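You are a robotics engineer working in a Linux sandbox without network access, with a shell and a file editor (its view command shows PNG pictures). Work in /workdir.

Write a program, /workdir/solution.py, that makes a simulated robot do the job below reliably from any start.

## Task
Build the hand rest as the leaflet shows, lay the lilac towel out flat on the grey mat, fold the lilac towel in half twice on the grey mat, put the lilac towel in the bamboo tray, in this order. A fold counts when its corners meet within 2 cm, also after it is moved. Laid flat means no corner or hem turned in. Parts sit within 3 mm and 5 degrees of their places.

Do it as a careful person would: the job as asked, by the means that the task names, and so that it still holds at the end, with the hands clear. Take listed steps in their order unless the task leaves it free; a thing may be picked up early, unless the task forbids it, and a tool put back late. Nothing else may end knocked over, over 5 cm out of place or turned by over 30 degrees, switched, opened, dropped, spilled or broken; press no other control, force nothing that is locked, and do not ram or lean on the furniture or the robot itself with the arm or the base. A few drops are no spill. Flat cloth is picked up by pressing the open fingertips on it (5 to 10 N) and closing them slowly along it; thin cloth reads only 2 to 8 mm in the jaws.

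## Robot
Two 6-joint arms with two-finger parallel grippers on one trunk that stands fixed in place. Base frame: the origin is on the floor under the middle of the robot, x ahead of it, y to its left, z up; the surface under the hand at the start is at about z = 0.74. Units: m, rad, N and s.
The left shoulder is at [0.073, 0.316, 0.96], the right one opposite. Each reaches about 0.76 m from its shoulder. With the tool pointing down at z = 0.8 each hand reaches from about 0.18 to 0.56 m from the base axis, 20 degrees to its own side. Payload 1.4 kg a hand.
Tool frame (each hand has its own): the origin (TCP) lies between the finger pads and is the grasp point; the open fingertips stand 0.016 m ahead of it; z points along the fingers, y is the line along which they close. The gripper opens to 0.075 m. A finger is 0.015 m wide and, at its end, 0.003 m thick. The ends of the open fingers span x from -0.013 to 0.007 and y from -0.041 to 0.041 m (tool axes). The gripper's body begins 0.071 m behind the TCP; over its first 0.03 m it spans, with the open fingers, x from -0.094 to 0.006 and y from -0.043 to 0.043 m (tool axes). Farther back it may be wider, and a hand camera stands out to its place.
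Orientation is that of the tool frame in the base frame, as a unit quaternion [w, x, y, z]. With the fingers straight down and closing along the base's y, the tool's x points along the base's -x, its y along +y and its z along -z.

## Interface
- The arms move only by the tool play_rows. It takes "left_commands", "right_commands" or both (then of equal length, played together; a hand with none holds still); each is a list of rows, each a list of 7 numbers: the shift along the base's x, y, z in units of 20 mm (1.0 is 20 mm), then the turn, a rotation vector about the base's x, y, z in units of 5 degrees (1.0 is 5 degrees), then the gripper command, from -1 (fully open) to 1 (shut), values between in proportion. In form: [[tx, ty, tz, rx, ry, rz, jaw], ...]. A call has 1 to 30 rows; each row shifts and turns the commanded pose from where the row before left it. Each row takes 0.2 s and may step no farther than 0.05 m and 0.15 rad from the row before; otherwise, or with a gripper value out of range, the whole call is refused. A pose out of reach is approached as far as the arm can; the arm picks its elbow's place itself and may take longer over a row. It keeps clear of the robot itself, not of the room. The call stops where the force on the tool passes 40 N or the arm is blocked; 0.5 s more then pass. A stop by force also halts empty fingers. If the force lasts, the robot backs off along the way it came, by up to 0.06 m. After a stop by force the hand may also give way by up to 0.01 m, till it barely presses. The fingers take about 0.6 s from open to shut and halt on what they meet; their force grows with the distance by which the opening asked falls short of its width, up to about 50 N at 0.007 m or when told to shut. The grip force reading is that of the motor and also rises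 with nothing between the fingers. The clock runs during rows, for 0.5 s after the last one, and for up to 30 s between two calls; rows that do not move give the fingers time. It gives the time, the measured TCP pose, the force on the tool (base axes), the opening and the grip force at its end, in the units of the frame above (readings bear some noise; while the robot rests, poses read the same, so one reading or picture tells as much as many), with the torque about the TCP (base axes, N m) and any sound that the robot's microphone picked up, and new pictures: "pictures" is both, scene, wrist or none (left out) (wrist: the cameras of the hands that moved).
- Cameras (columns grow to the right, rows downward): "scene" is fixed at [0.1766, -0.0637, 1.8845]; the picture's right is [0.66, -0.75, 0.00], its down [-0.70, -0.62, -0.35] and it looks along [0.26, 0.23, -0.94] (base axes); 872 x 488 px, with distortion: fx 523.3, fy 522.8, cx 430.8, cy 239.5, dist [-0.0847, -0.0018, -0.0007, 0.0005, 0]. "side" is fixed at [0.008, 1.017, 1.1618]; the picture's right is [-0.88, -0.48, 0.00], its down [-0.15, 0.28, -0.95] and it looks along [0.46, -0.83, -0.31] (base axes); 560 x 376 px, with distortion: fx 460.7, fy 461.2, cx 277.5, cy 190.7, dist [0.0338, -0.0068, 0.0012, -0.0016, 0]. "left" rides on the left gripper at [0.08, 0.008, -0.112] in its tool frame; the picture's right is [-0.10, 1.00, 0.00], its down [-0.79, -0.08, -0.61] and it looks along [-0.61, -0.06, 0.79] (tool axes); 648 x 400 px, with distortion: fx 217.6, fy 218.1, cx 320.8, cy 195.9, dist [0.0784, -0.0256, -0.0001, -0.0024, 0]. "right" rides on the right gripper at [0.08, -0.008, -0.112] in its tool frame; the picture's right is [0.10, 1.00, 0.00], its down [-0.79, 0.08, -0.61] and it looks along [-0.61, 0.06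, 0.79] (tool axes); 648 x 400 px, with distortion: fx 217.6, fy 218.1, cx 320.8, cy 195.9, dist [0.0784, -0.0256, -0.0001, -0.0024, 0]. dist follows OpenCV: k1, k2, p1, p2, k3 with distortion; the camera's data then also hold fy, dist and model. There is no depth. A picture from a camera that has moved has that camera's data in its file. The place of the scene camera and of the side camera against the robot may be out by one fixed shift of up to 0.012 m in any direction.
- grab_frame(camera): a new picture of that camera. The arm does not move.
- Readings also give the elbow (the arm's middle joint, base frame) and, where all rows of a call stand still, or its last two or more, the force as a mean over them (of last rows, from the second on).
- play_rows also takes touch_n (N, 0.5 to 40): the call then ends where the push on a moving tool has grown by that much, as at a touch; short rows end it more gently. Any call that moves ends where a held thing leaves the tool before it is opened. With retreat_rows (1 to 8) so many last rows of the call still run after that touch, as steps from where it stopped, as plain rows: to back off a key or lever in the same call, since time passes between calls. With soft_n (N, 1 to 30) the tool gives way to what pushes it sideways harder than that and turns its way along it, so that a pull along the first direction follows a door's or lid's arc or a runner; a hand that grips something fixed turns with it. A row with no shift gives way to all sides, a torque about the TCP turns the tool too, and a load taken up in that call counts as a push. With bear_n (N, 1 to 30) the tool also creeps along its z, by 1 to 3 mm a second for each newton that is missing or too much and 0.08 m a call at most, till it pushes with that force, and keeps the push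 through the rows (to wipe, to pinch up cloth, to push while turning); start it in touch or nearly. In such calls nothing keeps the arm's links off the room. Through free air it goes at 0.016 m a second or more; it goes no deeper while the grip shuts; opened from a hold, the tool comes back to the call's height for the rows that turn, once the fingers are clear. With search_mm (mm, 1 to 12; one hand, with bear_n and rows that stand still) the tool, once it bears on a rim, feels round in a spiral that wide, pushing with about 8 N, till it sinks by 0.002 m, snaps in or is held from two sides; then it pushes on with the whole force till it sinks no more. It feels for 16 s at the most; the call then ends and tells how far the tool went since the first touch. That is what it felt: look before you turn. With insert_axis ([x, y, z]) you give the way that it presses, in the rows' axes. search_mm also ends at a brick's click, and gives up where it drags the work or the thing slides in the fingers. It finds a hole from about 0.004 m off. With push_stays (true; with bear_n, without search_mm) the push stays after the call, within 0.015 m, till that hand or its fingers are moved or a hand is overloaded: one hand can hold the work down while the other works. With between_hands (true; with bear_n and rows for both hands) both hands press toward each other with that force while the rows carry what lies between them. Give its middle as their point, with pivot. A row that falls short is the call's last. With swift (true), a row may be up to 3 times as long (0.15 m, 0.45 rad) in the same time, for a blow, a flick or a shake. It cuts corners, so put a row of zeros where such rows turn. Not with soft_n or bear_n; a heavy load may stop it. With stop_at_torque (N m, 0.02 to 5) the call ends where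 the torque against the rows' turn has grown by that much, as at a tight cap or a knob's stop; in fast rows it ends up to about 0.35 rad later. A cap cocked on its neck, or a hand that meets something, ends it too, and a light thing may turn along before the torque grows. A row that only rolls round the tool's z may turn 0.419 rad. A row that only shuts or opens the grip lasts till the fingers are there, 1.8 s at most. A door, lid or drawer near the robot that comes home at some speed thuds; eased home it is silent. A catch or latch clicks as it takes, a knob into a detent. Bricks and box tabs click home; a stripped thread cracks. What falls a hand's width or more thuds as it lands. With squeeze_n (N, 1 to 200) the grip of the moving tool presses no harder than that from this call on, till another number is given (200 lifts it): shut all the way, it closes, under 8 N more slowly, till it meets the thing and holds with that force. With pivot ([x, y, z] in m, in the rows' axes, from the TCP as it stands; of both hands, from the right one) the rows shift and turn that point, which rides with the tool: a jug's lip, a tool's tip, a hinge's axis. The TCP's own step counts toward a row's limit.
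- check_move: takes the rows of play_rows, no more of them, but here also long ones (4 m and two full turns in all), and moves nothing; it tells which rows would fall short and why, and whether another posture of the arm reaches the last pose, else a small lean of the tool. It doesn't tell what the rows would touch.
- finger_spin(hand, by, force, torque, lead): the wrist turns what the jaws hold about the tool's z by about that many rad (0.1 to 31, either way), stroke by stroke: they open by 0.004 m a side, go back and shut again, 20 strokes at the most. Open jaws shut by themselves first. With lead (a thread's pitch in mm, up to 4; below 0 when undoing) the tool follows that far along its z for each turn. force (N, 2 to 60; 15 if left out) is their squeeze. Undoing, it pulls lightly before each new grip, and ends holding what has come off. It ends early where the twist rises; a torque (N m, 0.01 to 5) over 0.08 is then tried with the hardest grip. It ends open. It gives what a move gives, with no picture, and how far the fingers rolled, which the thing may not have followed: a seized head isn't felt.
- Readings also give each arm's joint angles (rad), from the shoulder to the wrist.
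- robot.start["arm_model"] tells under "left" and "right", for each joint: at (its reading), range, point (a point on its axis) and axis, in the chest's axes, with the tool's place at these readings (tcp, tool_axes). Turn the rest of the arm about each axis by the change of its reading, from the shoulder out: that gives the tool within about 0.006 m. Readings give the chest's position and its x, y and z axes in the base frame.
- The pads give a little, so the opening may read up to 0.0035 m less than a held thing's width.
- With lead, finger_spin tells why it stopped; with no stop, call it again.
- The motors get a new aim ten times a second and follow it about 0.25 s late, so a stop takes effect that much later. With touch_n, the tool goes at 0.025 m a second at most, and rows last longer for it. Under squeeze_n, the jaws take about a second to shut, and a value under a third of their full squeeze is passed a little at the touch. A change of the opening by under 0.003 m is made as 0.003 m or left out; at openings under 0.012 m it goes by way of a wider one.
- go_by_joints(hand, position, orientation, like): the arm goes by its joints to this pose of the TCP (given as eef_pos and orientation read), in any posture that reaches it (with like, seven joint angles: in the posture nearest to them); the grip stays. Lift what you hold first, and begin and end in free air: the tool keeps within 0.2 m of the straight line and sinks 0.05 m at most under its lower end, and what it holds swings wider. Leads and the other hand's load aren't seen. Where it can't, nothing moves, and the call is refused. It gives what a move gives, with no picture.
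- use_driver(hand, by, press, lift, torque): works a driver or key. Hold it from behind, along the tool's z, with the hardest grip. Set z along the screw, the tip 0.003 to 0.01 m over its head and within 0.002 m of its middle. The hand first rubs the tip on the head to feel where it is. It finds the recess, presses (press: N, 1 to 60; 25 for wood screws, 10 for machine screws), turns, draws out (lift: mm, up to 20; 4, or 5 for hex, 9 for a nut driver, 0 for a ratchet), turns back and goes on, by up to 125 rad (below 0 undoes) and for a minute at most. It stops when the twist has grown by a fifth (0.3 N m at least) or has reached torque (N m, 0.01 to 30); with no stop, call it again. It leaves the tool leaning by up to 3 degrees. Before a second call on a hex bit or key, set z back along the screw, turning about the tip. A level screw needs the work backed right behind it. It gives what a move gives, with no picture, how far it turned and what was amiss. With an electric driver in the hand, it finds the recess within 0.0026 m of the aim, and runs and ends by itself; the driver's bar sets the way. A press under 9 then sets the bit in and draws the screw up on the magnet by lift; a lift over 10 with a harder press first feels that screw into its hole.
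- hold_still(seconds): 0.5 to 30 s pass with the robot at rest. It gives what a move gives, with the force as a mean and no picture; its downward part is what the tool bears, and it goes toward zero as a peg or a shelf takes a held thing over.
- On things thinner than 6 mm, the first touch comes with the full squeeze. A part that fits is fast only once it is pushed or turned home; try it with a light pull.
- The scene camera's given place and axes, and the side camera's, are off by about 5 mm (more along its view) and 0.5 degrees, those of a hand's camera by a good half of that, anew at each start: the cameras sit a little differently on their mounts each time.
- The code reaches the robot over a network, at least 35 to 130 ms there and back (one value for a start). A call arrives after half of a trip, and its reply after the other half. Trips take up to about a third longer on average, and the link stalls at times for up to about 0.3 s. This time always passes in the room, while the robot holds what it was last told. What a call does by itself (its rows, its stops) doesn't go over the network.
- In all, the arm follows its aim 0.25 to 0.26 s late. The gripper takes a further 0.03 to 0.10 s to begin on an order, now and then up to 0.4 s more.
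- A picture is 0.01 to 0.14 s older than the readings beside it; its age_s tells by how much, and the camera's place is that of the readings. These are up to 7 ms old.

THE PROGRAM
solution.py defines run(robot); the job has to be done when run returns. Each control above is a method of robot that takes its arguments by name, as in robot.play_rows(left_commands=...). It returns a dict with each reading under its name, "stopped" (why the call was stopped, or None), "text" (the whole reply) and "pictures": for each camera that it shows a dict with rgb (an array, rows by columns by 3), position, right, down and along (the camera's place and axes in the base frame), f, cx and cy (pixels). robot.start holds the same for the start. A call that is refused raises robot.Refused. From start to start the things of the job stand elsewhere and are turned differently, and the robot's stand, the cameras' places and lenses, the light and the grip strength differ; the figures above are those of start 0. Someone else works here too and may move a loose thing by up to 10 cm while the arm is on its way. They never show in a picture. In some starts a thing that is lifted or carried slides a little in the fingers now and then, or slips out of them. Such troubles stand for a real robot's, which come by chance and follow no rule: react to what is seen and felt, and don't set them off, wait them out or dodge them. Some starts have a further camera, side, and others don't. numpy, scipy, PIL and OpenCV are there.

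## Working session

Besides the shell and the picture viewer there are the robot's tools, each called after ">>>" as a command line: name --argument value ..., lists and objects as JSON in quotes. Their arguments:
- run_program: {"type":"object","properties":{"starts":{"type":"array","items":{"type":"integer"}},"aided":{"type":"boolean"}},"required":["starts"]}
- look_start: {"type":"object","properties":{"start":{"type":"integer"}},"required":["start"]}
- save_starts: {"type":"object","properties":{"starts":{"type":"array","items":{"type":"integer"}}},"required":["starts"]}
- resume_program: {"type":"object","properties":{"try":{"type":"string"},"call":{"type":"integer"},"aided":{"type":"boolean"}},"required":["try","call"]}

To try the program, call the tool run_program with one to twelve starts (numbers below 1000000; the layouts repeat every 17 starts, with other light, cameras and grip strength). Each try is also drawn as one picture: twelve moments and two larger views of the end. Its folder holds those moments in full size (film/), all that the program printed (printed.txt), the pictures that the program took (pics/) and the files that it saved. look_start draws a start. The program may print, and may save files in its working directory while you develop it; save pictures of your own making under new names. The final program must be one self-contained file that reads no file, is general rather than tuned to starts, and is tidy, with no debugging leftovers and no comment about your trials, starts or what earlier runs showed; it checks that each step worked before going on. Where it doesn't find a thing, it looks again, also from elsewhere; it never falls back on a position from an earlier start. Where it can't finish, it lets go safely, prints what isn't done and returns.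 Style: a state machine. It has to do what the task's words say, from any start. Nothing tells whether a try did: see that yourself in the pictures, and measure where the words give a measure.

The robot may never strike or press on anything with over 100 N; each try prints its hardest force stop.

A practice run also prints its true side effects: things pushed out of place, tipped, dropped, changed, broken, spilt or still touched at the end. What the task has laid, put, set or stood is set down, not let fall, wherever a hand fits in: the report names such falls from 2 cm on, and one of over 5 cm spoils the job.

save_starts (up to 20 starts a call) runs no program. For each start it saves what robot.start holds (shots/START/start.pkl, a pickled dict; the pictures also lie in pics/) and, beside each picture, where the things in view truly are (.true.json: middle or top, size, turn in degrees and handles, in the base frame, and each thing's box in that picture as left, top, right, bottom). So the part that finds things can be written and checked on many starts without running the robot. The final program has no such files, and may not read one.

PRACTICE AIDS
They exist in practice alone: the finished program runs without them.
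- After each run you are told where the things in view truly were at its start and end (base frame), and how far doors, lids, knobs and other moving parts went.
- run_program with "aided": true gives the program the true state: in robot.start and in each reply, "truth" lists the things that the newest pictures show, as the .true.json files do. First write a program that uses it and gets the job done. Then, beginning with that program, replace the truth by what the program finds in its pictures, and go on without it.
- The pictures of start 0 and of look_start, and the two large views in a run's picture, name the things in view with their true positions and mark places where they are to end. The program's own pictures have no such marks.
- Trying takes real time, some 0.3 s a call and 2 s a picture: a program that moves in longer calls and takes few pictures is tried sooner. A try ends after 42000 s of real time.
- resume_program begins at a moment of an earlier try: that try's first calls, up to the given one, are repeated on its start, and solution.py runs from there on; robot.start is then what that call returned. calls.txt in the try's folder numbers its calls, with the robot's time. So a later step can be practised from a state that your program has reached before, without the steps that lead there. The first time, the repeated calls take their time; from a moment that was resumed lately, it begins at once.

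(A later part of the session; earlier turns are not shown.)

```bash
cd /workdir && cat src/57_assembly.py
```

```text
# ---------------------------------------------------------------------------------------------
# Building the hand rest
# ---------------------------------------------------------------------------------------------

OFF_MAT = 0.12
SPINS = np.arange(0, 2 * np.pi, np.pi / 10)


def tips_at(point, axes):
    """The tool with the lowest corner of its fingertips at the point's height, and their middle over the point."""
    ends = np.array([[-0.011, 0, TIP], [0.007, 0, TIP]]) @ axes.T
    return Solid(point - at_height(ends.mean(0), ends[:, 2].min()), axes)


def foot_grips():
    """Across the foot's middle; or, only to slide it, by the middle hole and an end hole or a long side."""
    for half, tilt in itertools.product((0.0, np.pi), np.arange(0.0, 0.6, 0.05)):
        yield Grip(0.5 * tilt + 0.1, tips_at(-0.004 * UP, tool_axes(half, tilt)), OPEN, 0.069, LIFTS)
        for (across, opening, width), sign in itertools.product(((X, 0.067, 0.051), (Y, 0.041, 0.027)), (1, -1)):
            point = at_height(sign * across * (opening / 2 + 0.0015), FOOT[2] / 2 - 0.008)
            tool = tips_at(point, tool_axes(heading(across) - np.pi / 2 + half, tilt))
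            yield Grip(0.5 * abs(tilt - 0.1) + 0.1 * across[1], tool, opening, width, LIFTS[:1])


def post_grip(tilt, below=0.012):
    return Grip(tilt, Solid((POST_LENGTH / 2 - below) * UP + 0.003 * -X, tool_axes(0.0, tilt)), 0.046, 0.021)


def cushion_grips():
    """Across the cushion's middle, where it has no leaning to tip in the fingers."""
    for tilt in np.arange(0.0, 0.6, 0.05):
        axes = tool_axes(0.0, tilt)
        yield Grip(tilt, Solid(-0.003 * X + 0.002 * UP, axes), OPEN, 0.053)


def spine(middles, yaw, size):
    """Points along the middle line of a long part, for each of its places."""
    return middles[:, None] + np.linspace(-0.5, 0.5, 9)[:, None] * (size[0] - 0.7 * size[1]) * bearing(yaw)[:2]


def least_on(bench, field, middles, yaw, size):
    """The least that a field of distances leaves beside a long part, for each of its places."""
    return sample(field, bench.chart.cells(spine(middles, yaw, size))).min(1) - 0.55 * size[1]


def spot_costs(hand, bench, middles, yaw, size, off_mat):
    """What speaks against these places for a long part: being near the mat, or too far or too near for the arm."""
    outward = middles - SHOULDER[hand.side][:2]
    crowding = np.maximum(0, off_mat - least_on(bench, bench.off_mat, middles, yaw, size))
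    return (100 * crowding ** 2 + 15 * np.maximum(0, np.linalg.norm(outward, axis=1) - 0.44)
            + 8 * np.maximum(0, 0.28 - spine(middles, yaw, size)[..., 0].min(1))
            + 0.1 * np.abs(wrap(yaw - np.arctan2(outward[:, 1], outward[:, 0]), np.pi)))


def spots_for(hand, bench, thing, size, room, off_mat, sliding=False):
    """The best free place for a long part at each turn, with its cost; when sliding, with a free way there."""
    middles, spots = bench.chart.points[::4, ::4].reshape(-1, 2), []
    shift = middles - thing.middle[:2]
    for twist in np.linspace(-np.pi / 2, np.pi / 2, 13):
        free = least_on(bench, room, middles, thing.yaw + twist, size)
        cost = (spot_costs(hand, bench, middles, thing.yaw + twist, size, off_mat) + 10 * (free < 0.012)
                + 12 * np.maximum(0, 0.03 - free) + 0.3 * np.linalg.norm(shift, axis=1))
        for share in np.linspace(0.2, 0.85, 5) if sliding else []:
            cost += 10 * (least_on(bench, room, middles - (1 - share) * shift, thing.yaw + share * twist, size) < 0.005)
        if cost.min() < 10:
            spots.append((cost.min(), Solid.level(at_height(middles[cost.argmin()], thing.middle[2]), thing.yaw + twist)))
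    return spots


def foot_spots(hand, bench, sliding, *gone):
    return spots_for(hand, bench, bench.foot, FOOT, bench.room((bench.foot, FOOT), *gone), OFF_MAT, sliding)


def foot_cost(hand, bench, foot):
    return spot_costs(hand, bench, foot.middle[None, :2], foot.yaw, FOOT, OFF_MAT)[0]


def cushion_is_in_the_way(hand, bench):
    """Whether the foot would find a much better place if the cushion were gone."""
    now, then = (min([cost for cost, _ in foot_spots(hand, bench, False, *gone)], default=10.0)
                 for gone in ([], [(bench.cushion, CUSHION)]))
    return then < min(now, foot_cost(hand, bench, bench.foot)) - 0.4


def plan_foot(hand, bench):
    """A move that takes the foot to a place clearly better for building and for the towel; None if there is none."""
    here = foot_cost(hand, bench, bench.foot)
    spots = [(cost, spot) for sliding in (True, False) for cost, spot in foot_spots(hand, bench, sliding)
             if cost < here - 0.3]
    return plan_transfer(hand, FOOT, [(bench.foot, grip) for grip in foot_grips()], spots, bench.obstacles(bench.foot))


def seen_again(fit, view, guess, name):
    solid, share = fit_about(fit, view, guess)
    LOG("share", name, share, solid.middle - guess.middle)
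    if share < 0.62:
        raise Trouble("the %s is not where it was" % name)
    return solid


def move_foot(hand, plan):
    with Load(hand, plan, "foot") as load:
        foot = seen_again(fit_foot, load.hover(plan.thing.raised(0.024)), plan.thing, "foot")
        hand.rig.log("foot", foot, plan)
        load.take(foot, 0.018, 25 if plan.lift < 0.01 else 200)
        load.seen_at(Solid(at_height(load.place.middle, plan.thing.middle[2]), foot.axes))
        load.carry(plan.goal)
        hand.rig.note("carried")
        load.lower(plan.goal, min(plan.lift, 0.008))
        load.release()


def take_post(load, bench, post):
    """Looks at the post again from above and takes it."""
    others = [other for other in bench.posts + bench.seated() if other is not post]
    seen = post_near(load.hover(load.plan.thing.raised(0.05)), post, others)
    load.hand.rig.log("post", seen, load.plan)
    if seen is None or stands(seen) != stands(post) or norm(seen.middle - post.middle) > 0.025:
        raise Trouble("the post is not where it was")
    twist = 0.0 if stands(post) else wrap(heading(seen.axes[:, 2]) - heading(post.axes[:, 2]), np.pi)
    seen = Solid(seen.middle, turn(twist * UP) @ load.plan.thing.axes)
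    load.take(seen, 0.034, 40)
    load.seen_at(seen)


def standing_grips(hand, post):
    radial = azimuth(hand.side, post.middle)
    return [(post.spun(radial + spin), post_grip(tilt)._replace(cost=tilt + 0.05 * abs(wrap(spin))))
            for spin in SPINS for tilt in np.arange(0.0, 0.65, 0.1)]


def lying_grips(post):
    """Across a lying post by either end, with the tool leaning along it one way or the other."""
    for half, tilt in itertools.product((0.0, np.pi), np.arange(-0.65, 0.8, 0.05)):
        thing = Solid(post.middle, turn(half * UP) @ post.axes)
        lying = lying_post(post.middle[:2], 0.0, post.middle[2] - POST[0] / 2)
        tool = tips_at(lying.middle + [0.012 * np.sign(-tilt), 0.0, -0.008], tool_axes(0.0, tilt))
        yield thing, Grip(0.3 * abs(tilt), lying.relative(tool), 0.046, 0.021)


def post_spots(hand, bench, post):
    """A few free places for a post that are in easy reach, with their costs."""
    room, points = bench.room((post, POST))[::4, ::4].ravel(), bench.chart.points[::4, ::4].reshape(-1, 2)
    cost = (10 * np.maximum(0, 0.06 - room) + 3 * np.abs(np.linalg.norm(points - SHOULDER[hand.side][:2], axis=1) - 0.37)
            + np.linalg.norm(points - post.middle[:2], axis=1) + 10 * (room < 0.025))
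    for _ in range(8):
        best = cost.argmin()
        if cost[best] < 10:
            yield cost[best], points[best]
        cost = np.where(np.linalg.norm(points - points[best], axis=1) < 0.05, np.inf, cost)


def stand_post_up(hand, bench, post):
    """Stands a fallen post on its end; if it lies badly for that, lays it where that can be done."""
    choices, spots = list(lying_grips(post)), list(post_spots(hand, bench, post))
    upright = [(cost, standing_post(place).spun(spin).spun(half, Y))
               for cost, place in spots for spin in SPINS[::2] for half in (0.0, np.pi)]
    across = [(cost, lying_post(place, azimuth(hand.side, place) + sign * np.pi / 2))
              for cost, place in spots for sign in (1, -1)]
    plan = (plan_transfer(hand, POST, choices, upright, bench.obstacles(post))
            or plan_transfer(hand, POST, choices, across, bench.obstacles(post)))
    if plan is None:
        raise Trouble("there is no way to pick a fallen post up")
    with Load(hand, plan, "post") as load:
        take_post(load, bench, post)
        load.carry(plan.goal)
        load.lower(plan.goal, 0.01)
        hand.rig.note("stood")
        load.release()


def behind_posts(view, posts):
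    """The view with what these posts hide blanked out."""
    view = view.standing(view.position, view.axes)
    for post in posts:
        view.hidden = view.hidden | grown(post_pixels(view, post), 2)
    return view


def fit_one_post(hand, bench, post):
    """Takes a standing post and pushes it home in an empty hole."""
    empty = [hole for hole, filled in zip(HOLES, bench.filled) if not filled]
    hole = max(empty, key=lambda hole: norm(bench.foot.points(hole) - post.middle))
    seat = Solid.level(seated_post(bench.foot, hole).middle, azimuth(hand.side, bench.foot.points(hole)))
    plan = plan_transfer(hand, POST, standing_grips(hand, post),
                         [(0.1 * abs(wrap(spin)), seat.spun(spin)) for spin in SPINS], bench.obstacles(post))
    if plan is None:
        raise Trouble("there is no way to take a post to the foot")

    def sight(seat):
        view = hand.look()
        held = fit_post(view, load.place, IN_HAND, on_wood=False)[0]
        foot = seen_again(fit_foot, behind_posts(view, [held] + bench.seated()),
                          bench.foot.nudged(np.r_[seat.middle - plan.goal.middle, 0, 0, 0]), "foot")
        found = Solid(seated_post(foot, hole).middle, seat.axes)
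        held = fit_post(view, held.raised(found.middle[2] - seat.middle[2]), IN_HAND, on_wood=False)[0]
        hand.rig.log("over", foot, load.place.relative(held))
        hand.rig.note("over")
        load.seen_at(Solid(held.middle, load.place.axes))
        return found

    with Load(hand, plan, "post") as load:
        take_post(load, bench, post)
        aside = bench.foot.axes[:, 1] * np.copysign(0.016, bench.foot.own(SHOULDER[hand.side])[1])
        load.carry(plan.goal.nudged(np.r_[aside + HOLE_DEPTH * UP, 0, 0, 0]))
        load.fit_into(plan.goal, HOLE_DEPTH, aside, sight)


def plan_cushion(hand, bench, goals):
    """The load of the cushion for one of the goals; a hand that must lean across it rolls it as it closes."""
    choices = [(bench.cushion.spun(half).spun(roll, X).raised(0.03 * abs(roll)),
                grip._replace(cost=grip.cost + 1.5 * abs(roll)))
               for half in (0.0, np.pi) for roll in np.arange(-0.35, 0.36, 0.07) for grip in cushion_grips()]
    plan = plan_transfer(hand, CUSHION, choices, goals, bench.obstacles(bench.cushion))
    if plan is None:
        raise Trouble("there is no way to move the cushion")
    return Load(hand, plan, "cushion")


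def take_cushion(load, bench):
    view = load.hover(load.plan.thing.raised(0.06), *bench.cushion.points(BOX_CORNERS * CUSHION))
    cushion = seen_again(fit_cushion, view, bench.cushion, "cushion")
    load.hand.rig.log("cushion", cushion, 1.0, load.plan)
    load.hand.rig.note("cushion", load.hand)
    thing = cushion.carrying(bench.cushion.relative(load.plan.thing))
    load.take(thing, 0.04, 45)
    along = thing.axes[:, 0]
    load.seen_at(load.place.nudged(np.r_[along * (along @ (thing.middle - load.place.middle)), 0, 0, 0]))


def shelve_cushion(hand, bench):
    """Sets the cushion down on the mat for the time being."""
    room = np.where(bench.off_mat < 0.02, bench.room((bench.cushion, CUSHION)), 0.0)
    spots = spots_for(hand, bench, bench.cushion, CUSHION, room, -1.0)
    with plan_cushion(hand, bench, [(cost, spot.spun(half)) for cost, spot in spots for half in (0.0, np.pi)]) as load:
        take_cushion(load, bench)
        load.carry(load.plan.goal)
        load.lower(load.plan.goal, 0.008)
        load.release()


def fit_the_cushion(hand, bench):
    """Takes the cushion and pushes its sockets home over the posts."""
    with plan_cushion(hand, bench, [(0.0, seated_cushion(bench.foot).spun(half)) for half in (0.0, np.pi)]) as load:
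        goal = load.plan.goal
        view = load.hover(goal.raised(SOCKET_DEPTH + 0.004), *bench.foot.points(BOX_CORNERS * FOOT))
        foot = seen_again(fit_foot, behind_posts(view, bench.seated()), bench.foot, "foot")
        hand.rig.log("foot", foot)
        hand.rig.note("foot", hand)
        seat = seated_cushion(foot).carrying(seated_cushion(bench.foot).relative(goal))
        take_cushion(load, bench)
        aside = 0.015 * seat.axes[:, 1]
        load.carry(seat.nudged(np.r_[aside + SOCKET_DEPTH * UP, 0, 0, 0]))
        hand.rig.note("carried")

        def sight(seat):
            held, share = fit_cushion(hand.look(), load.place, IN_HAND, (9, 4, 2))
            hand.rig.log("over", load.place.relative(held), share)
            hand.rig.note("over")
            load.seen_at(load.place.spun(load.place.relative(held).yaw))
            return seat

        load.fit_into(seat, SOCKET_DEPTH, aside, sight)
```

```bash
cd /workdir && ls src dev && wc -l src/* && cat src/60_towel*.py
```

```text
dev:
__pycache__
_t.py
a1.py
a2.py
a3.py
b1.py
cal_data.py
cam0.py
crop.py
e1.py
e2.py
e3.py
e4.py
e5.py
e6.py
ed.py
fit0.py
fit1.py
grip_fit.py
h.py
j.py
k0.py
m0.py
mkcal.py
mkset.py
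mkval.py
p.py
probe.py
s_a.py
s_c.py
s_f.py
s_g.py
s_t.py
sheet.py
sv.sh
t.py
t_b.py
t_bench.py
t_cal.py
t_cal2.py
t_cal3.py
t_cal4.py
t_col.py
t_cu.py
t_cu2.py
t_dim.py
t_dim2.py
t_e.py
t_ff.py
t_hp.py
t_o.py
t_p.py
t_p1.py
t_plan.py
t_tw.py
t_w.py
t_z.py
truth.py
vis.py
x.py
zoom.py

src:
00_head.py
10_geom.py
20_camera.py
30_rig.py
40_calib.py
45_parts_sight.py
50_towel_sight.py
55_transfer.py
57_assembly.py
60_towel.py
65_towel_steps.py
90_job.py
    47 src/00_head.py
   157 src/10_geom.py
   137 src/20_camera.py
   259 src/30_rig.py
   174 src/40_calib.py
   266 src/45_parts_sight.py
   153 src/50_towel_sight.py
   168 src/55_transfer.py
   263 src/57_assembly.py
   201 src/60_towel.py
   222 src/65_towel_steps.py
   204 src/90_job.py
  2251 total
# ---------------------------------------------------------------------------------------------
# Pinching cloth
# ---------------------------------------------------------------------------------------------

# The inner fingertip stands on the cloth at the point; the outer one begins a width away, lower by the step.
# Where inward is zero, both close evenly on the point.
Pinch = collections.namedtuple("Pinch", "cost hand point inward width step yaw tilt")

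PINCH_DEPTHS = (0.024, 0.030, 0.036)
PRESS = 7.0


def pinch_pose(pinch, opening, height=0.0):
    lean = turn(np.arcsin(min(0.74, pinch.step / (opening + 0.003))) * np.cross(pinch.inward, UP))
    return tip_pose(pinch.point + height * UP - lean @ pinch.inward * opening / 2,
                    lean @ tool_axes(pinch.yaw, pinch.tilt))


def shut_to(pinch):
    """The opening down to which the fingers slide along the table before they grip."""
    return 0.005 + 0.6 * pinch.step


def key_poses(pinch):
    return [pinch_pose(pinch, *at) for at in ((pinch.width, 0.0), (shut_to(pinch), 0.0), (pinch.width, 0.05))]


def is_reached(pinch):
    return all(pinch.hand.reaches(*pose) for pose in key_poses(pinch))


def is_clear(pinch, boxes):
    return all(clearance(pose.points(hand_shape(pinch.width)), boxes) > 0.006 for pose in key_poses(pinch))


def plan_pinch(hand, edge, boxes, depth=PINCH_DEPTHS[0], step=0.002, askew=0.6, cost=lambda pinch: 0.0):
    """The best way to stand one finger so deep inside an edge or corner and the other just outside, or None."""
    point, width = at_height(edge.tip + depth * edge.inward, MAT_Z + step), depth + 0.008 + step / 2
    radial, pinches = azimuth(hand.side, point), []
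    for half, off in itertools.product((-1, 1), np.linspace(-askew, askew, 1 + 2 * round(askew / 0.075))):
        inward = turn(off * UP) @ edge.inward
        roll = wrap(heading(inward) + half * np.pi / 2 - radial)
        for tilt in np.arange(0, 0.7, 0.05) if abs(roll) < 1.95 else []:
            pinch = Pinch(tilt + 1.5 * abs(off) + 0.05 * abs(roll), hand, point, inward, width, step, radial + roll, tilt)
            if is_reached(pinch):
                if is_clear(pinch, boxes):
                    pinches.append(pinch._replace(cost=pinch.cost + cost(pinch)))
                break
    return min(pinches, key=lambda pinch: pinch.cost, default=None)


def stand_over(rig, places, height=0.1):
    """Takes each open hand to where its camera looks down on a point, with the given yaw."""
    routes = {}
    for hand, (point, yaw) in places.items():
        hand.opening = OPEN
        tips = at_height(point, MAT_Z + height)
        tips -= 0.1 * min(0.6, hand.least_tilt(tips, tool_axes(yaw))) * bearing(azimuth(hand.side, tips))
        pose = hand.route([tips], [tool_axes(yaw)])[0]
        is_near = norm((hand.fingertips - point)[:2]) < 0.33 and hand.position[2] < TRAVEL_Z + 0.02
        routes[hand.side] = [pose] if is_near else hand.way_to(*pose)
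    if rig.follow(routes):
        raise Trouble("a hand did not get over the towel")


def closing_rows(pinch):
    """Rows that slide the outer fingertip along the table up to the inner one, ever more slowly."""
    openings = shut_to(pinch) + (min(pinch.width, pinch.hand.width) - shut_to(pinch)) * np.linspace(1, 0, 11) ** 1.4
    poses = [pinch.hand.read_for(*pinch_pose(pinch, opening)) for opening in openings]
    return [row_for(after[0] - before[0], turn_between(before[1], after[1]), opening)
            for before, after, opening in zip(poses, poses[1:], openings[1:])]


def pinch_up(rig, pinches, least=0.001):
    """Presses the inner fingertips on the cloth, slides the outer ones slowly up to them, grips and lifts a little.

    Jaws that read less than the least have not got enough cloth, and open again."""
    for pinch in pinches:
        pinch.hand.opening = pinch.width
    if rig.follow({p.hand.side: [pinch_pose(p, p.width, 0.045), pinch_pose(p, p.width, 0.02)] for p in pinches}):
        raise Trouble("a hand did not get down to the towel")
    for pinch in pinches:
        pinch.hand.move(*pinch_pose(pinch, pinch.width, MAT_Z + pinch.step - 0.014 - pinch.point[2]), touch_n=4)
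    LOG("touch", *[p.hand.fingertips for p in pinches])
    rig.play({p.hand.side: [row_for(0 * X, 0 * X, p.width)] * 2 for p in pinches}, bear_n=PRESS, squeeze_n=200)
    for _ in range(3):
        stopped = rig.play({p.hand.side: closing_rows(p) for p in pinches}, bear_n=PRESS)
        if "left the tool" not in (stopped or "") or min(p.hand.width for p in pinches) < 0.016:
            break
    for pinch in pinches:
        pinch.hand.opening = 0.0
    rig.play({p.hand.side: [row_for(0 * X, 0 * X, 0.0)] * 2 for p in pinches})
    rig.follow({p.hand.side: [p.hand.pose.raised(0.015)] for p in pinches}, speed=0.05)
    rig.note("pinched")
    for pinch in pinches:
        if pinch.hand.width < least:
            pinch.hand.move(*pinch.hand.pose.raised(-0.01))
            let_go(rig, {pinch.hand: -pinch.inward})


def carry(rig, ways, speed=0.15):
    """Moves the fingertips of each hand through its points, with its orientations there, and checks the hold.

    The last leg is a call of its own, which takes up what the soft joints have left over."""
    routes = {hand: hand.route(*way) for hand, way in ways.items()}
    for legs in (slice(0, -1), slice(-1, None)):
        stopped = rig.follow({hand.side: route[legs] for hand, route in routes.items()}, speed=speed)
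        if "left the tool" in (stopped or "") or not all(hand.holds for hand in ways):
            raise Trouble("the towel slipped out of the fingers")
        if stopped and any(norm(hand.position - route[legs][-1].middle) > 0.025 for hand, route in routes.items()):
            raise Trouble("a hand with the towel was stopped on its way")
    LOG("off", *[hand.fingertips - way[0][-1] for hand, way in ways.items()])


def let_go(rig, outward, sweep=0.0, opening=0.036):
    """Opens the outer fingers while the inner ones stay, then draws the hands outward by the sweep, and up."""
    for hand in outward:
        hand.opening = opening
    rig.play({hand.side: [row_for(0.004 * away, 0 * X, width) for width in np.linspace(0.012, opening, 4)]
              for hand, away in outward.items()})
    rig.follow({hand.side: hand.route([hand.fingertips + sweep * away + rise * UP for rise in (0.004, 0.04, 0.09)],
                                      [hand.axes] * 3) for hand, away in outward.items()}, speed=0.12)


def put_cloth_down(rig, middle):
    """Lays whatever cloth the hands still hold down across this place on the mat, and lets go."""
    holding = [hand for hand in rig.hands.values() if hand.holds and hand.fingertips[2] > MAT_Z + 0.05]
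    if holding:
        start = np.mean([hand.fingertips for hand in holding], 0)
        shift = at_height(middle - 0.12 * X, MAT_Z + 0.02) - start
        with contextlib.suppress(Trouble):
            carry(rig, {hand: upright(hand, hand.fingertips + np.linspace(0 * X, shift, 7)[1:], tool_yaw(hand.axes))
                        for hand in holding})
    for hand in rig.hands.values():
        if hand.opening == 0.0:
            hand.grip(0.04, rows=3)


def close_look(hand, corners):
    """The corners as the hand's own camera sees them from above."""
    view, seen = hand.look(), []
    for corner in corners:
        outline = Outline.find(view, Chart.around(corner.tip, 0.075, 0.001))
        near = [found for found in (outline.corners(0.035) if outline else [])
                if norm(found.tip - corner.tip) < 0.03 and found.inward @ corner.inward > 0.5]
        if not near:
            raise Trouble("a corner of the towel is not where it was")
        seen.append(max(near, key=lambda found: found.score * np.exp(-norm(found.tip - corner.tip) / 0.02)))
        LOG("look", hand.side, seen[-1].tip, seen[-1].tip - corner.tip, seen[-1].score)
    return seen


def plan_corners(corners, boxes, depth=PINCH_DEPTHS[0], earlier=None):
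    """A pinch for each hand's corner that keeps it off the other hand and near its earlier yaw; None if none."""
    def cost(pinch):
        camera = pinch.point - 0.11 * bearing(pinch.yaw)
        crowding = sum(5 * max(0.0, 0.22 - norm((camera - corner.tip)[:2]))
                       for hand, corner in corners.items() if hand is not pinch.hand)
        return crowding + (2.0 * (abs(wrap(pinch.yaw - earlier[pinch.hand].yaw)) > 0.9) if earlier else 0.0)

    pinches = {hand: plan_pinch(hand, corner, boxes, depth, cost=cost) for hand, corner in corners.items()}
    return None if None in pinches.values() else pinches


def take_corners(rig, corners, boxes):
    """Pinches each hand's corner by its tip, a little deeper each time that it misses; gives the pinches."""
    corners, pinches = dict(corners), plan_corners(corners, boxes)
    for depth in PINCH_DEPTHS if pinches else []:
        free = [hand for hand in corners if not hand.holds]
        stand_over(rig, {hand: (pinches[hand].point, pinches[hand].yaw) for hand in free})
        for hand in free:
            corners[hand], = close_look(hand, [corners[hand]])
        closer = plan_corners(corners, boxes, depth, pinches)
        if closer is None:
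            break
        pinches.update({hand: closer[hand] for hand in free})
        pinch_up(rig, [pinches[hand] for hand in free])
        if all(hand.holds for hand in corners):
            return pinches
    raise Trouble("a corner of the towel could not be pinched")


def upright(hand, points, yaws):
    """The points, and orientations with the fingers down at these yaws or as near as the wrist can roll."""
    radial = np.array([azimuth(hand.side, point) for point in points])
    return points, [tool_axes(yaw) for yaw in np.clip(yaws, radial - 1.8, radial + 1.8)]


def arch(start, end, rise):
    """Points from one place over to another; they come down gently, so that cloth stays taut behind the hand."""
    shares = np.array([0.05, 0.15, 0.3, 0.45, 0.6, 0.75, 0.88, 1.0])[:, None]
    heights = np.array([0.3, 0.7, 1.0, 0.95, 0.72, 0.42, 0.18, 0.0])[:, None]
    return start + shares * (end - start) + rise * heights * UP


def hem_yaw(pinch, hem, goal_hem, goal_inward):
    """The yaw that has the pinched corner lying untwisted when its hem and inside point the new ways."""
    tab = bearing(pinch.yaw) * np.sign(bearing(pinch.yaw) @ hem)
    goal_tab = np.cross(UP, goal_inward) * np.sign(np.cross(UP, goal_inward) @ goal_hem)
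    return (pinch.yaw + wrap(heading(goal_hem) - heading(hem))
            + wrap(heading(goal_tab) - heading(goal_hem)) - wrap(heading(tab) - heading(hem)))
```

```bash
cd /workdir && cat src/65_towel_steps*.py
```

```text
# ---------------------------------------------------------------------------------------------
# Spreading, folding and putting away
# ---------------------------------------------------------------------------------------------

# The towel's outline when flat, folded once and folded twice: depth, width, and how far it may be off.
FLAT, HALF, QUARTER = (0.296, 0.296, 0.014), (0.151, 0.302, 0.016), (0.151, 0.160, 0.020)
# The inner layer of the second fold has the shorter way round; the first fold is skewed to share that out.
SKEW = 0.009
PAR = dict(x1=0.005, left=-0.023, right=0.002, z1=0.014, h1=0.09, in2=0.024, z2=0.024, h2=0.08, d3=0.018, s3=0.004)


def spread_middle(mat):
    """Where on the mat the flat towel is best reached by both hands."""
    return placed([np.clip(0.43 - mat[0], -0.035, -0.015), np.clip(-0.02 - mat[1], -0.022, 0.022), 0.0], mat)


def hem_pairs(rig, towel, boxes):
    """Pairs of corners that seem to have one hem between them, one for each hand, with a score."""
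    for first, second in itertools.permutations(towel.corners(), 2):
        score = first.score * second.score * np.exp(-((towel.between(first, second) - 0.28) / 0.05) ** 2)
        score *= ramp(np.array(towel.area / TOWEL ** 2), 0.45, 0.7)
        right, left = sorted((first, second), key=lambda corner: corner.tip[1])
        across, corners = left.tip - right.tip, {rig.left: left, rig.right: right}
        if score > 0.01 and norm(across) > 0.16 and across[1] > 0.3 * norm(across):
            pinches = plan_corners(corners, boxes)
            if pinches:
                yield score / (1 + sum(pinch.cost for pinch in pinches.values()) / 2), corners


def hang_and_lay(rig, corners, boxes, middle):
    """Lifts the towel by two corners till it hangs free, and lays it down toward the robot round the middle."""
    pinches = take_corners(rig, corners, boxes)
    left, right = rig.left.fingertips, rig.right.fingertips
    start = np.r_[(left + right) / 2 + 0.04 * UP, heading(left - right), norm(left - right)]
    span, near = TOWEL - 0.028, middle[0] - TOWEL / 2 + 0.014
    top = np.array([near + TOWEL + 0.05, middle[1], MAT_Z + TOWEL + 0.025, np.pi / 2, span])
    low = np.array([near + 0.03, middle[1], MAT_Z + 0.03, np.pi / 2, span])
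    rise = np.linspace(start, top, 8)
    rise[:, 2] = start[2] + (top[2] - start[2]) * np.sin(np.linspace(0, np.pi / 2, 8))
    way = np.vstack([rise, np.linspace(top, low, 9)[1:], low - [0.03, 0, 0.025, 0, 0]])
    up, down, outward = {}, {}, {}
    for hand, pinch in pinches.items():
        sign = SIGN[hand.side]
        points = np.array([step[:3] + sign * step[4] / 2 * bearing(step[3]) for step in way])
        outward[hand] = unit(sign * Y - X)
        last = hem_yaw(pinch, sign * unit(right - left), -sign * Y, -outward[hand])
        hanging = last + sign * np.pi / 4
        yaws = np.r_[np.linspace(pinch.yaw, hanging, 8), np.linspace(hanging, last, 9)]
        yaws = sign * np.minimum(sign * yaws, max(0.7, sign * pinch.yaw))
        up[hand], down[hand] = upright(hand, points[:8], yaws[:8]), upright(hand, points[8:], yaws[8:])
    carry(rig, up, speed=0.18)
    rig.note("hang")
    carry(rig, down)
    rig.note("laid")
    let_go(rig, outward, 0.014)


def drag_goal(hand, towel, edge, middle, boxes):
    """Where to pull a place on the towel's edge so that the rest comes to lie round the middle."""
    direction = unit(at_height(middle - towel.middle - 0.08 * edge.inward, 0.0))
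    for distance in np.arange(0.19, -0.2, -0.015):
        goal = at_height(middle + distance * direction, MAT_Z)
        axes = tool_axes(azimuth(hand.side, goal))
        if hand.least_tilt(goal, axes) < 0.75 and clearance(goal[None] + 0.02 * UP, boxes) > 0.07:
            return goal
    return middle


def drags(rig, towel, middle, boxes):
    """Corners that a hand can pull across the table, with a score and the goal; the leading ones score most."""
    for corner, hand in itertools.product(towel.corners(), rig.hands.values()):
        pinch = plan_pinch(hand, corner, boxes)
        if pinch:
            goal = drag_goal(hand, towel, corner, middle, boxes)
            leading = 0.6 + 0.4 * unit(corner.tip - towel.middle) @ unit(goal - towel.middle)
            yield corner.score * leading * min(1.0, norm(goal - corner.tip) / 0.3 + 0.3) / (1 + pinch.cost), hand, corner, goal


def drag(rig, pinch, goal, middle):
    """Pulls the pinched cloth across the table to the goal, so that the rest trails behind it and opens.

    Where the goal is too near for that, the towel is first lifted high and taken back."""
    hand = pinch.hand
    start, steps = hand.fingertips, np.linspace(0, 1, 9)[:, None]
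    back = at_height(middle - 0.08 * unit(goal - middle), MAT_Z + 0.34)
    if norm(goal - start) < 0.2:
        points = np.vstack([np.linspace(start, back, 5)[1:], np.linspace(back, goal + 0.03 * UP, 6)[1:]])
    else:
        points = start + steps * (goal - start) + (0.03 + 0.04 * np.sin(np.pi * steps)) * UP
    points = np.vstack([points, goal + 0.006 * UP])
    swing = wrap(heading(points[-4] - goal) - heading(pinch.inward))
    way = upright(hand, points, pinch.yaw + swing * np.minimum(1, np.linspace(0, 2, len(points))))
    carry(rig, {hand: way})
    rig.note("dragged")
    let_go(rig, {hand: turn((tool_yaw(way[1][-1]) - pinch.yaw) * UP) @ -pinch.inward}, 0.014)


def plan_ridge(rig, towel, middle, boxes, avoid):
    """A pinch with both fingers on the cloth, for when no corner can be had; None if there is none."""
    pinches = []
    for point, hand in itertools.product(towel.points[::25], rig.hands.values()):
        spot = point + 0.045 * unit(towel.middle - point)
        across = bearing(azimuth(hand.side, spot) + np.pi / 2)
        pinch = plan_pinch(hand, Corner(spot, across, 0.0, 0.0, 0), boxes, 0.02, 0.0, 0.0)
        if pinch:
            cost = pinch.cost + 2 * norm(spot - middle) + sum(norm(spot - other) < 0.07 for other in avoid)
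            pinches.append(pinch._replace(cost=cost, point=pinch.point + 0.025 * UP, width=0.04))
    return min(pinches, key=lambda pinch: pinch.cost, default=None)


def fold_once(rig, towel, boxes):
    """Folds the far hem onto the near one, with a hand at each corner."""
    near_right, far_right, far_left, near_left = towel.frame_corners()
    targets = {rig.left: near_left, rig.right: near_right}
    stand_over(rig, {hand: (corner.tip + 0.03 * X, SIGN[hand.side] * 0.6) for hand, corner in targets.items()})
    targets = {hand: close_look(hand, [corner])[0] for hand, corner in targets.items()}
    across = unit(targets[rig.left].tip - targets[rig.right].tip)
    ways, outward = {}, {}
    for hand, pinch in take_corners(rig, {rig.left: far_left, rig.right: far_right}, boxes).items():
        hem = -SIGN[hand.side] * across
        inward = unit(hem + np.cross(across, UP))
        end = at_height(targets[hand].tip + PAR["x1"] * np.cross(across, UP) + PAR[hand.side] * across, MAT_Z + PAR["z1"])
        yaw = next((yaw for yaw in np.linspace(hem_yaw(pinch, hem, hem, inward), pinch.yaw, 12)
                    if hand.least_tilt(end, tool_axes(yaw)) < 0.3), pinch.yaw)
        points = arch(hand.fingertips - 0.01 * UP, end, PAR["h1"])
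        ways[hand] = upright(hand, points, np.linspace(pinch.yaw, yaw, len(points)))
        outward[hand] = -inward
    carry(rig, ways, speed=0.12)
    rig.note("folded")
    let_go(rig, outward)


def edge_between(first, second):
    """The middle of the edge from one corner anticlockwise to the next."""
    return Corner((first.tip + second.tip) / 2, np.cross(UP, unit(second.tip - first.tip)), np.pi, 1.0, 0)


def look_at_edge(hand, edge, z):
    """The middle of the folded towel's short edge as the hand's own camera sees it."""
    stand_over(hand.rig, {hand: (edge.tip, 0.0)}, 0.14)
    outline = Outline.find(hand.look(), Chart.around(edge.tip, 0.13, 0.001), z)
    seen = outline and outline.edge_near(edge, TOWEL / 2)
    if not seen:
        raise Trouble("an edge of the towel is not where it was")
    LOG("edge", hand.side, seen.tip, seen.tip - edge.tip, seen.inward)
    return seen


def fold_again(rig, towel, boxes):
    """Folds the left edge of the doubled towel onto its right edge, with one hand at the middle of that edge."""
    near_right, far_right, far_left, near_left = towel.frame_corners()
    edge, target = edge_between(far_left, near_left), edge_between(near_right, far_right)
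    LOG("scene edges", *[(towel.edge_near(e, TOWEL / 2) or e).tip for e in (target, edge)])

    def plan(hand, edge):
        return plan_pinch(hand, edge, boxes, 0.021, 0.005, 0.0, lambda pinch: 2 * abs(wrap(pinch.yaw)))

    def cost(hand):
        pinch = plan(hand, edge)
        return pinch.cost + 1.5 * hand.least_tilt(target.tip + 0.03 * (target.inward + UP), tool_axes(0.0)) if pinch else np.inf

    hand = min(rig.hands.values(), key=cost)
    target = look_at_edge(hand, target, 0.749)
    pinch = plan(hand, look_at_edge(hand, edge, 0.749))
    if pinch is None:
        raise Trouble("the doubled towel's edge is out of reach")
    pinch_up(rig, [pinch], 0.0032)
    if not hand.holds:
        raise Trouble("both layers of the doubled towel could not be pinched")
    points = arch(hand.fingertips - 0.01 * UP, at_height(target.tip + PAR["in2"] * target.inward, MAT_Z + PAR["z2"]), PAR["h2"])
    spin = wrap(heading(-target.inward) - heading(pinch.inward))
    carry(rig, {hand: (points, [tool_axes(pinch.yaw + spin * share, pinch.tilt * (1 - share))
                                for share in np.linspace(0, 1, len(points))])}, speed=0.12)
    rig.note("folded")
    let_go(rig, {hand: -target.inward})


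def squeeze_corners(hand, corner, boxes):
    """Stands a finger on each side of the folded towel's four corners and closes them, which holds every layer."""
    yaw = heading(corner.inward)
    stand_over(hand.rig, {hand: (corner.tip + 0.02 * corner.inward, yaw)})
    outline = Outline.find(hand.look(), Chart.around(corner.tip, 0.09, 0.001), 0.748)
    seen = outline and outline.corner_near(corner)
    if not seen:
        raise Trouble("the folded towel's corners are not where they were")
    LOG("stack", seen.tip, seen.tip - corner.tip)
    point = at_height(seen.tip + turn(yaw * UP) @ [PAR["d3"], PAR["s3"], 0.0], MAT_Z)
    for tilt in np.arange(0.15, 0.7, 0.05):
        pinch = Pinch(tilt, hand, point, 0 * X, OPEN, 0.0, yaw, tilt)
        if is_reached(pinch) and is_clear(pinch, boxes):
            pinch_up(hand.rig, [pinch], 0.005)
            break
    if not hand.holds:
        raise Trouble("the fingers did not get all layers of the folded towel")


def way_into(hand, tray):
    """The way from high over the tray's far left corner down to its near right one, with its orientations."""
    inward = bearing(tray.yaw + np.pi / 4)
    axes, end = tool_axes(heading(inward), 0.15), at_height(tray.middle - 0.1 * inward, TRAY_Z)
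    length = next((length for length in np.arange(0.22, 0.12, -0.01)
                   if hand.least_tilt(end + length * inward + 0.25 * UP, axes) < 0.9), 0.12)
    steps = ((1.0, 0.25), (1.0, 0.21), (0.8, 0.165), (0.6, 0.12), (0.4, 0.075), (0.2, 0.04), (0.0, 0.025))
    return [end + share * length * inward + height * UP for share, height in steps], [axes] * len(steps)


def put_in_tray(rig, towel, tray, mat, boxes):
    """Lifts the folded towel by its four corners till it hangs, and draws it down into the tray along the diagonal."""
    hand, corner = rig.right, towel.frame_corners()[0]
    squeeze_corners(hand, corner, boxes)
    top = at_height(corner.tip + 0.14 * corner.inward, MAT_Z + 0.25)
    carry(rig, {hand: (np.linspace(hand.fingertips, top, 6)[1:], [hand.axes] * 5)}, speed=0.12)
    for _ in range(4):
        points, orientations = way_into(hand, tray)
        carry(rig, {hand: (np.linspace(hand.fingertips, points[0], 4)[1:], orientations[:3])})
        aimed, tray = tray, find_tray(rig.scene(), mat) or tray
        if norm(tray.middle - aimed.middle) < 0.015:
            break
    rig.note("over")
    carry(rig, {hand: (points[1:], orientations[1:])}, speed=0.1)
    rig.note("down")
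    let_go(rig, {hand: 0 * X}, opening=0.065)
```

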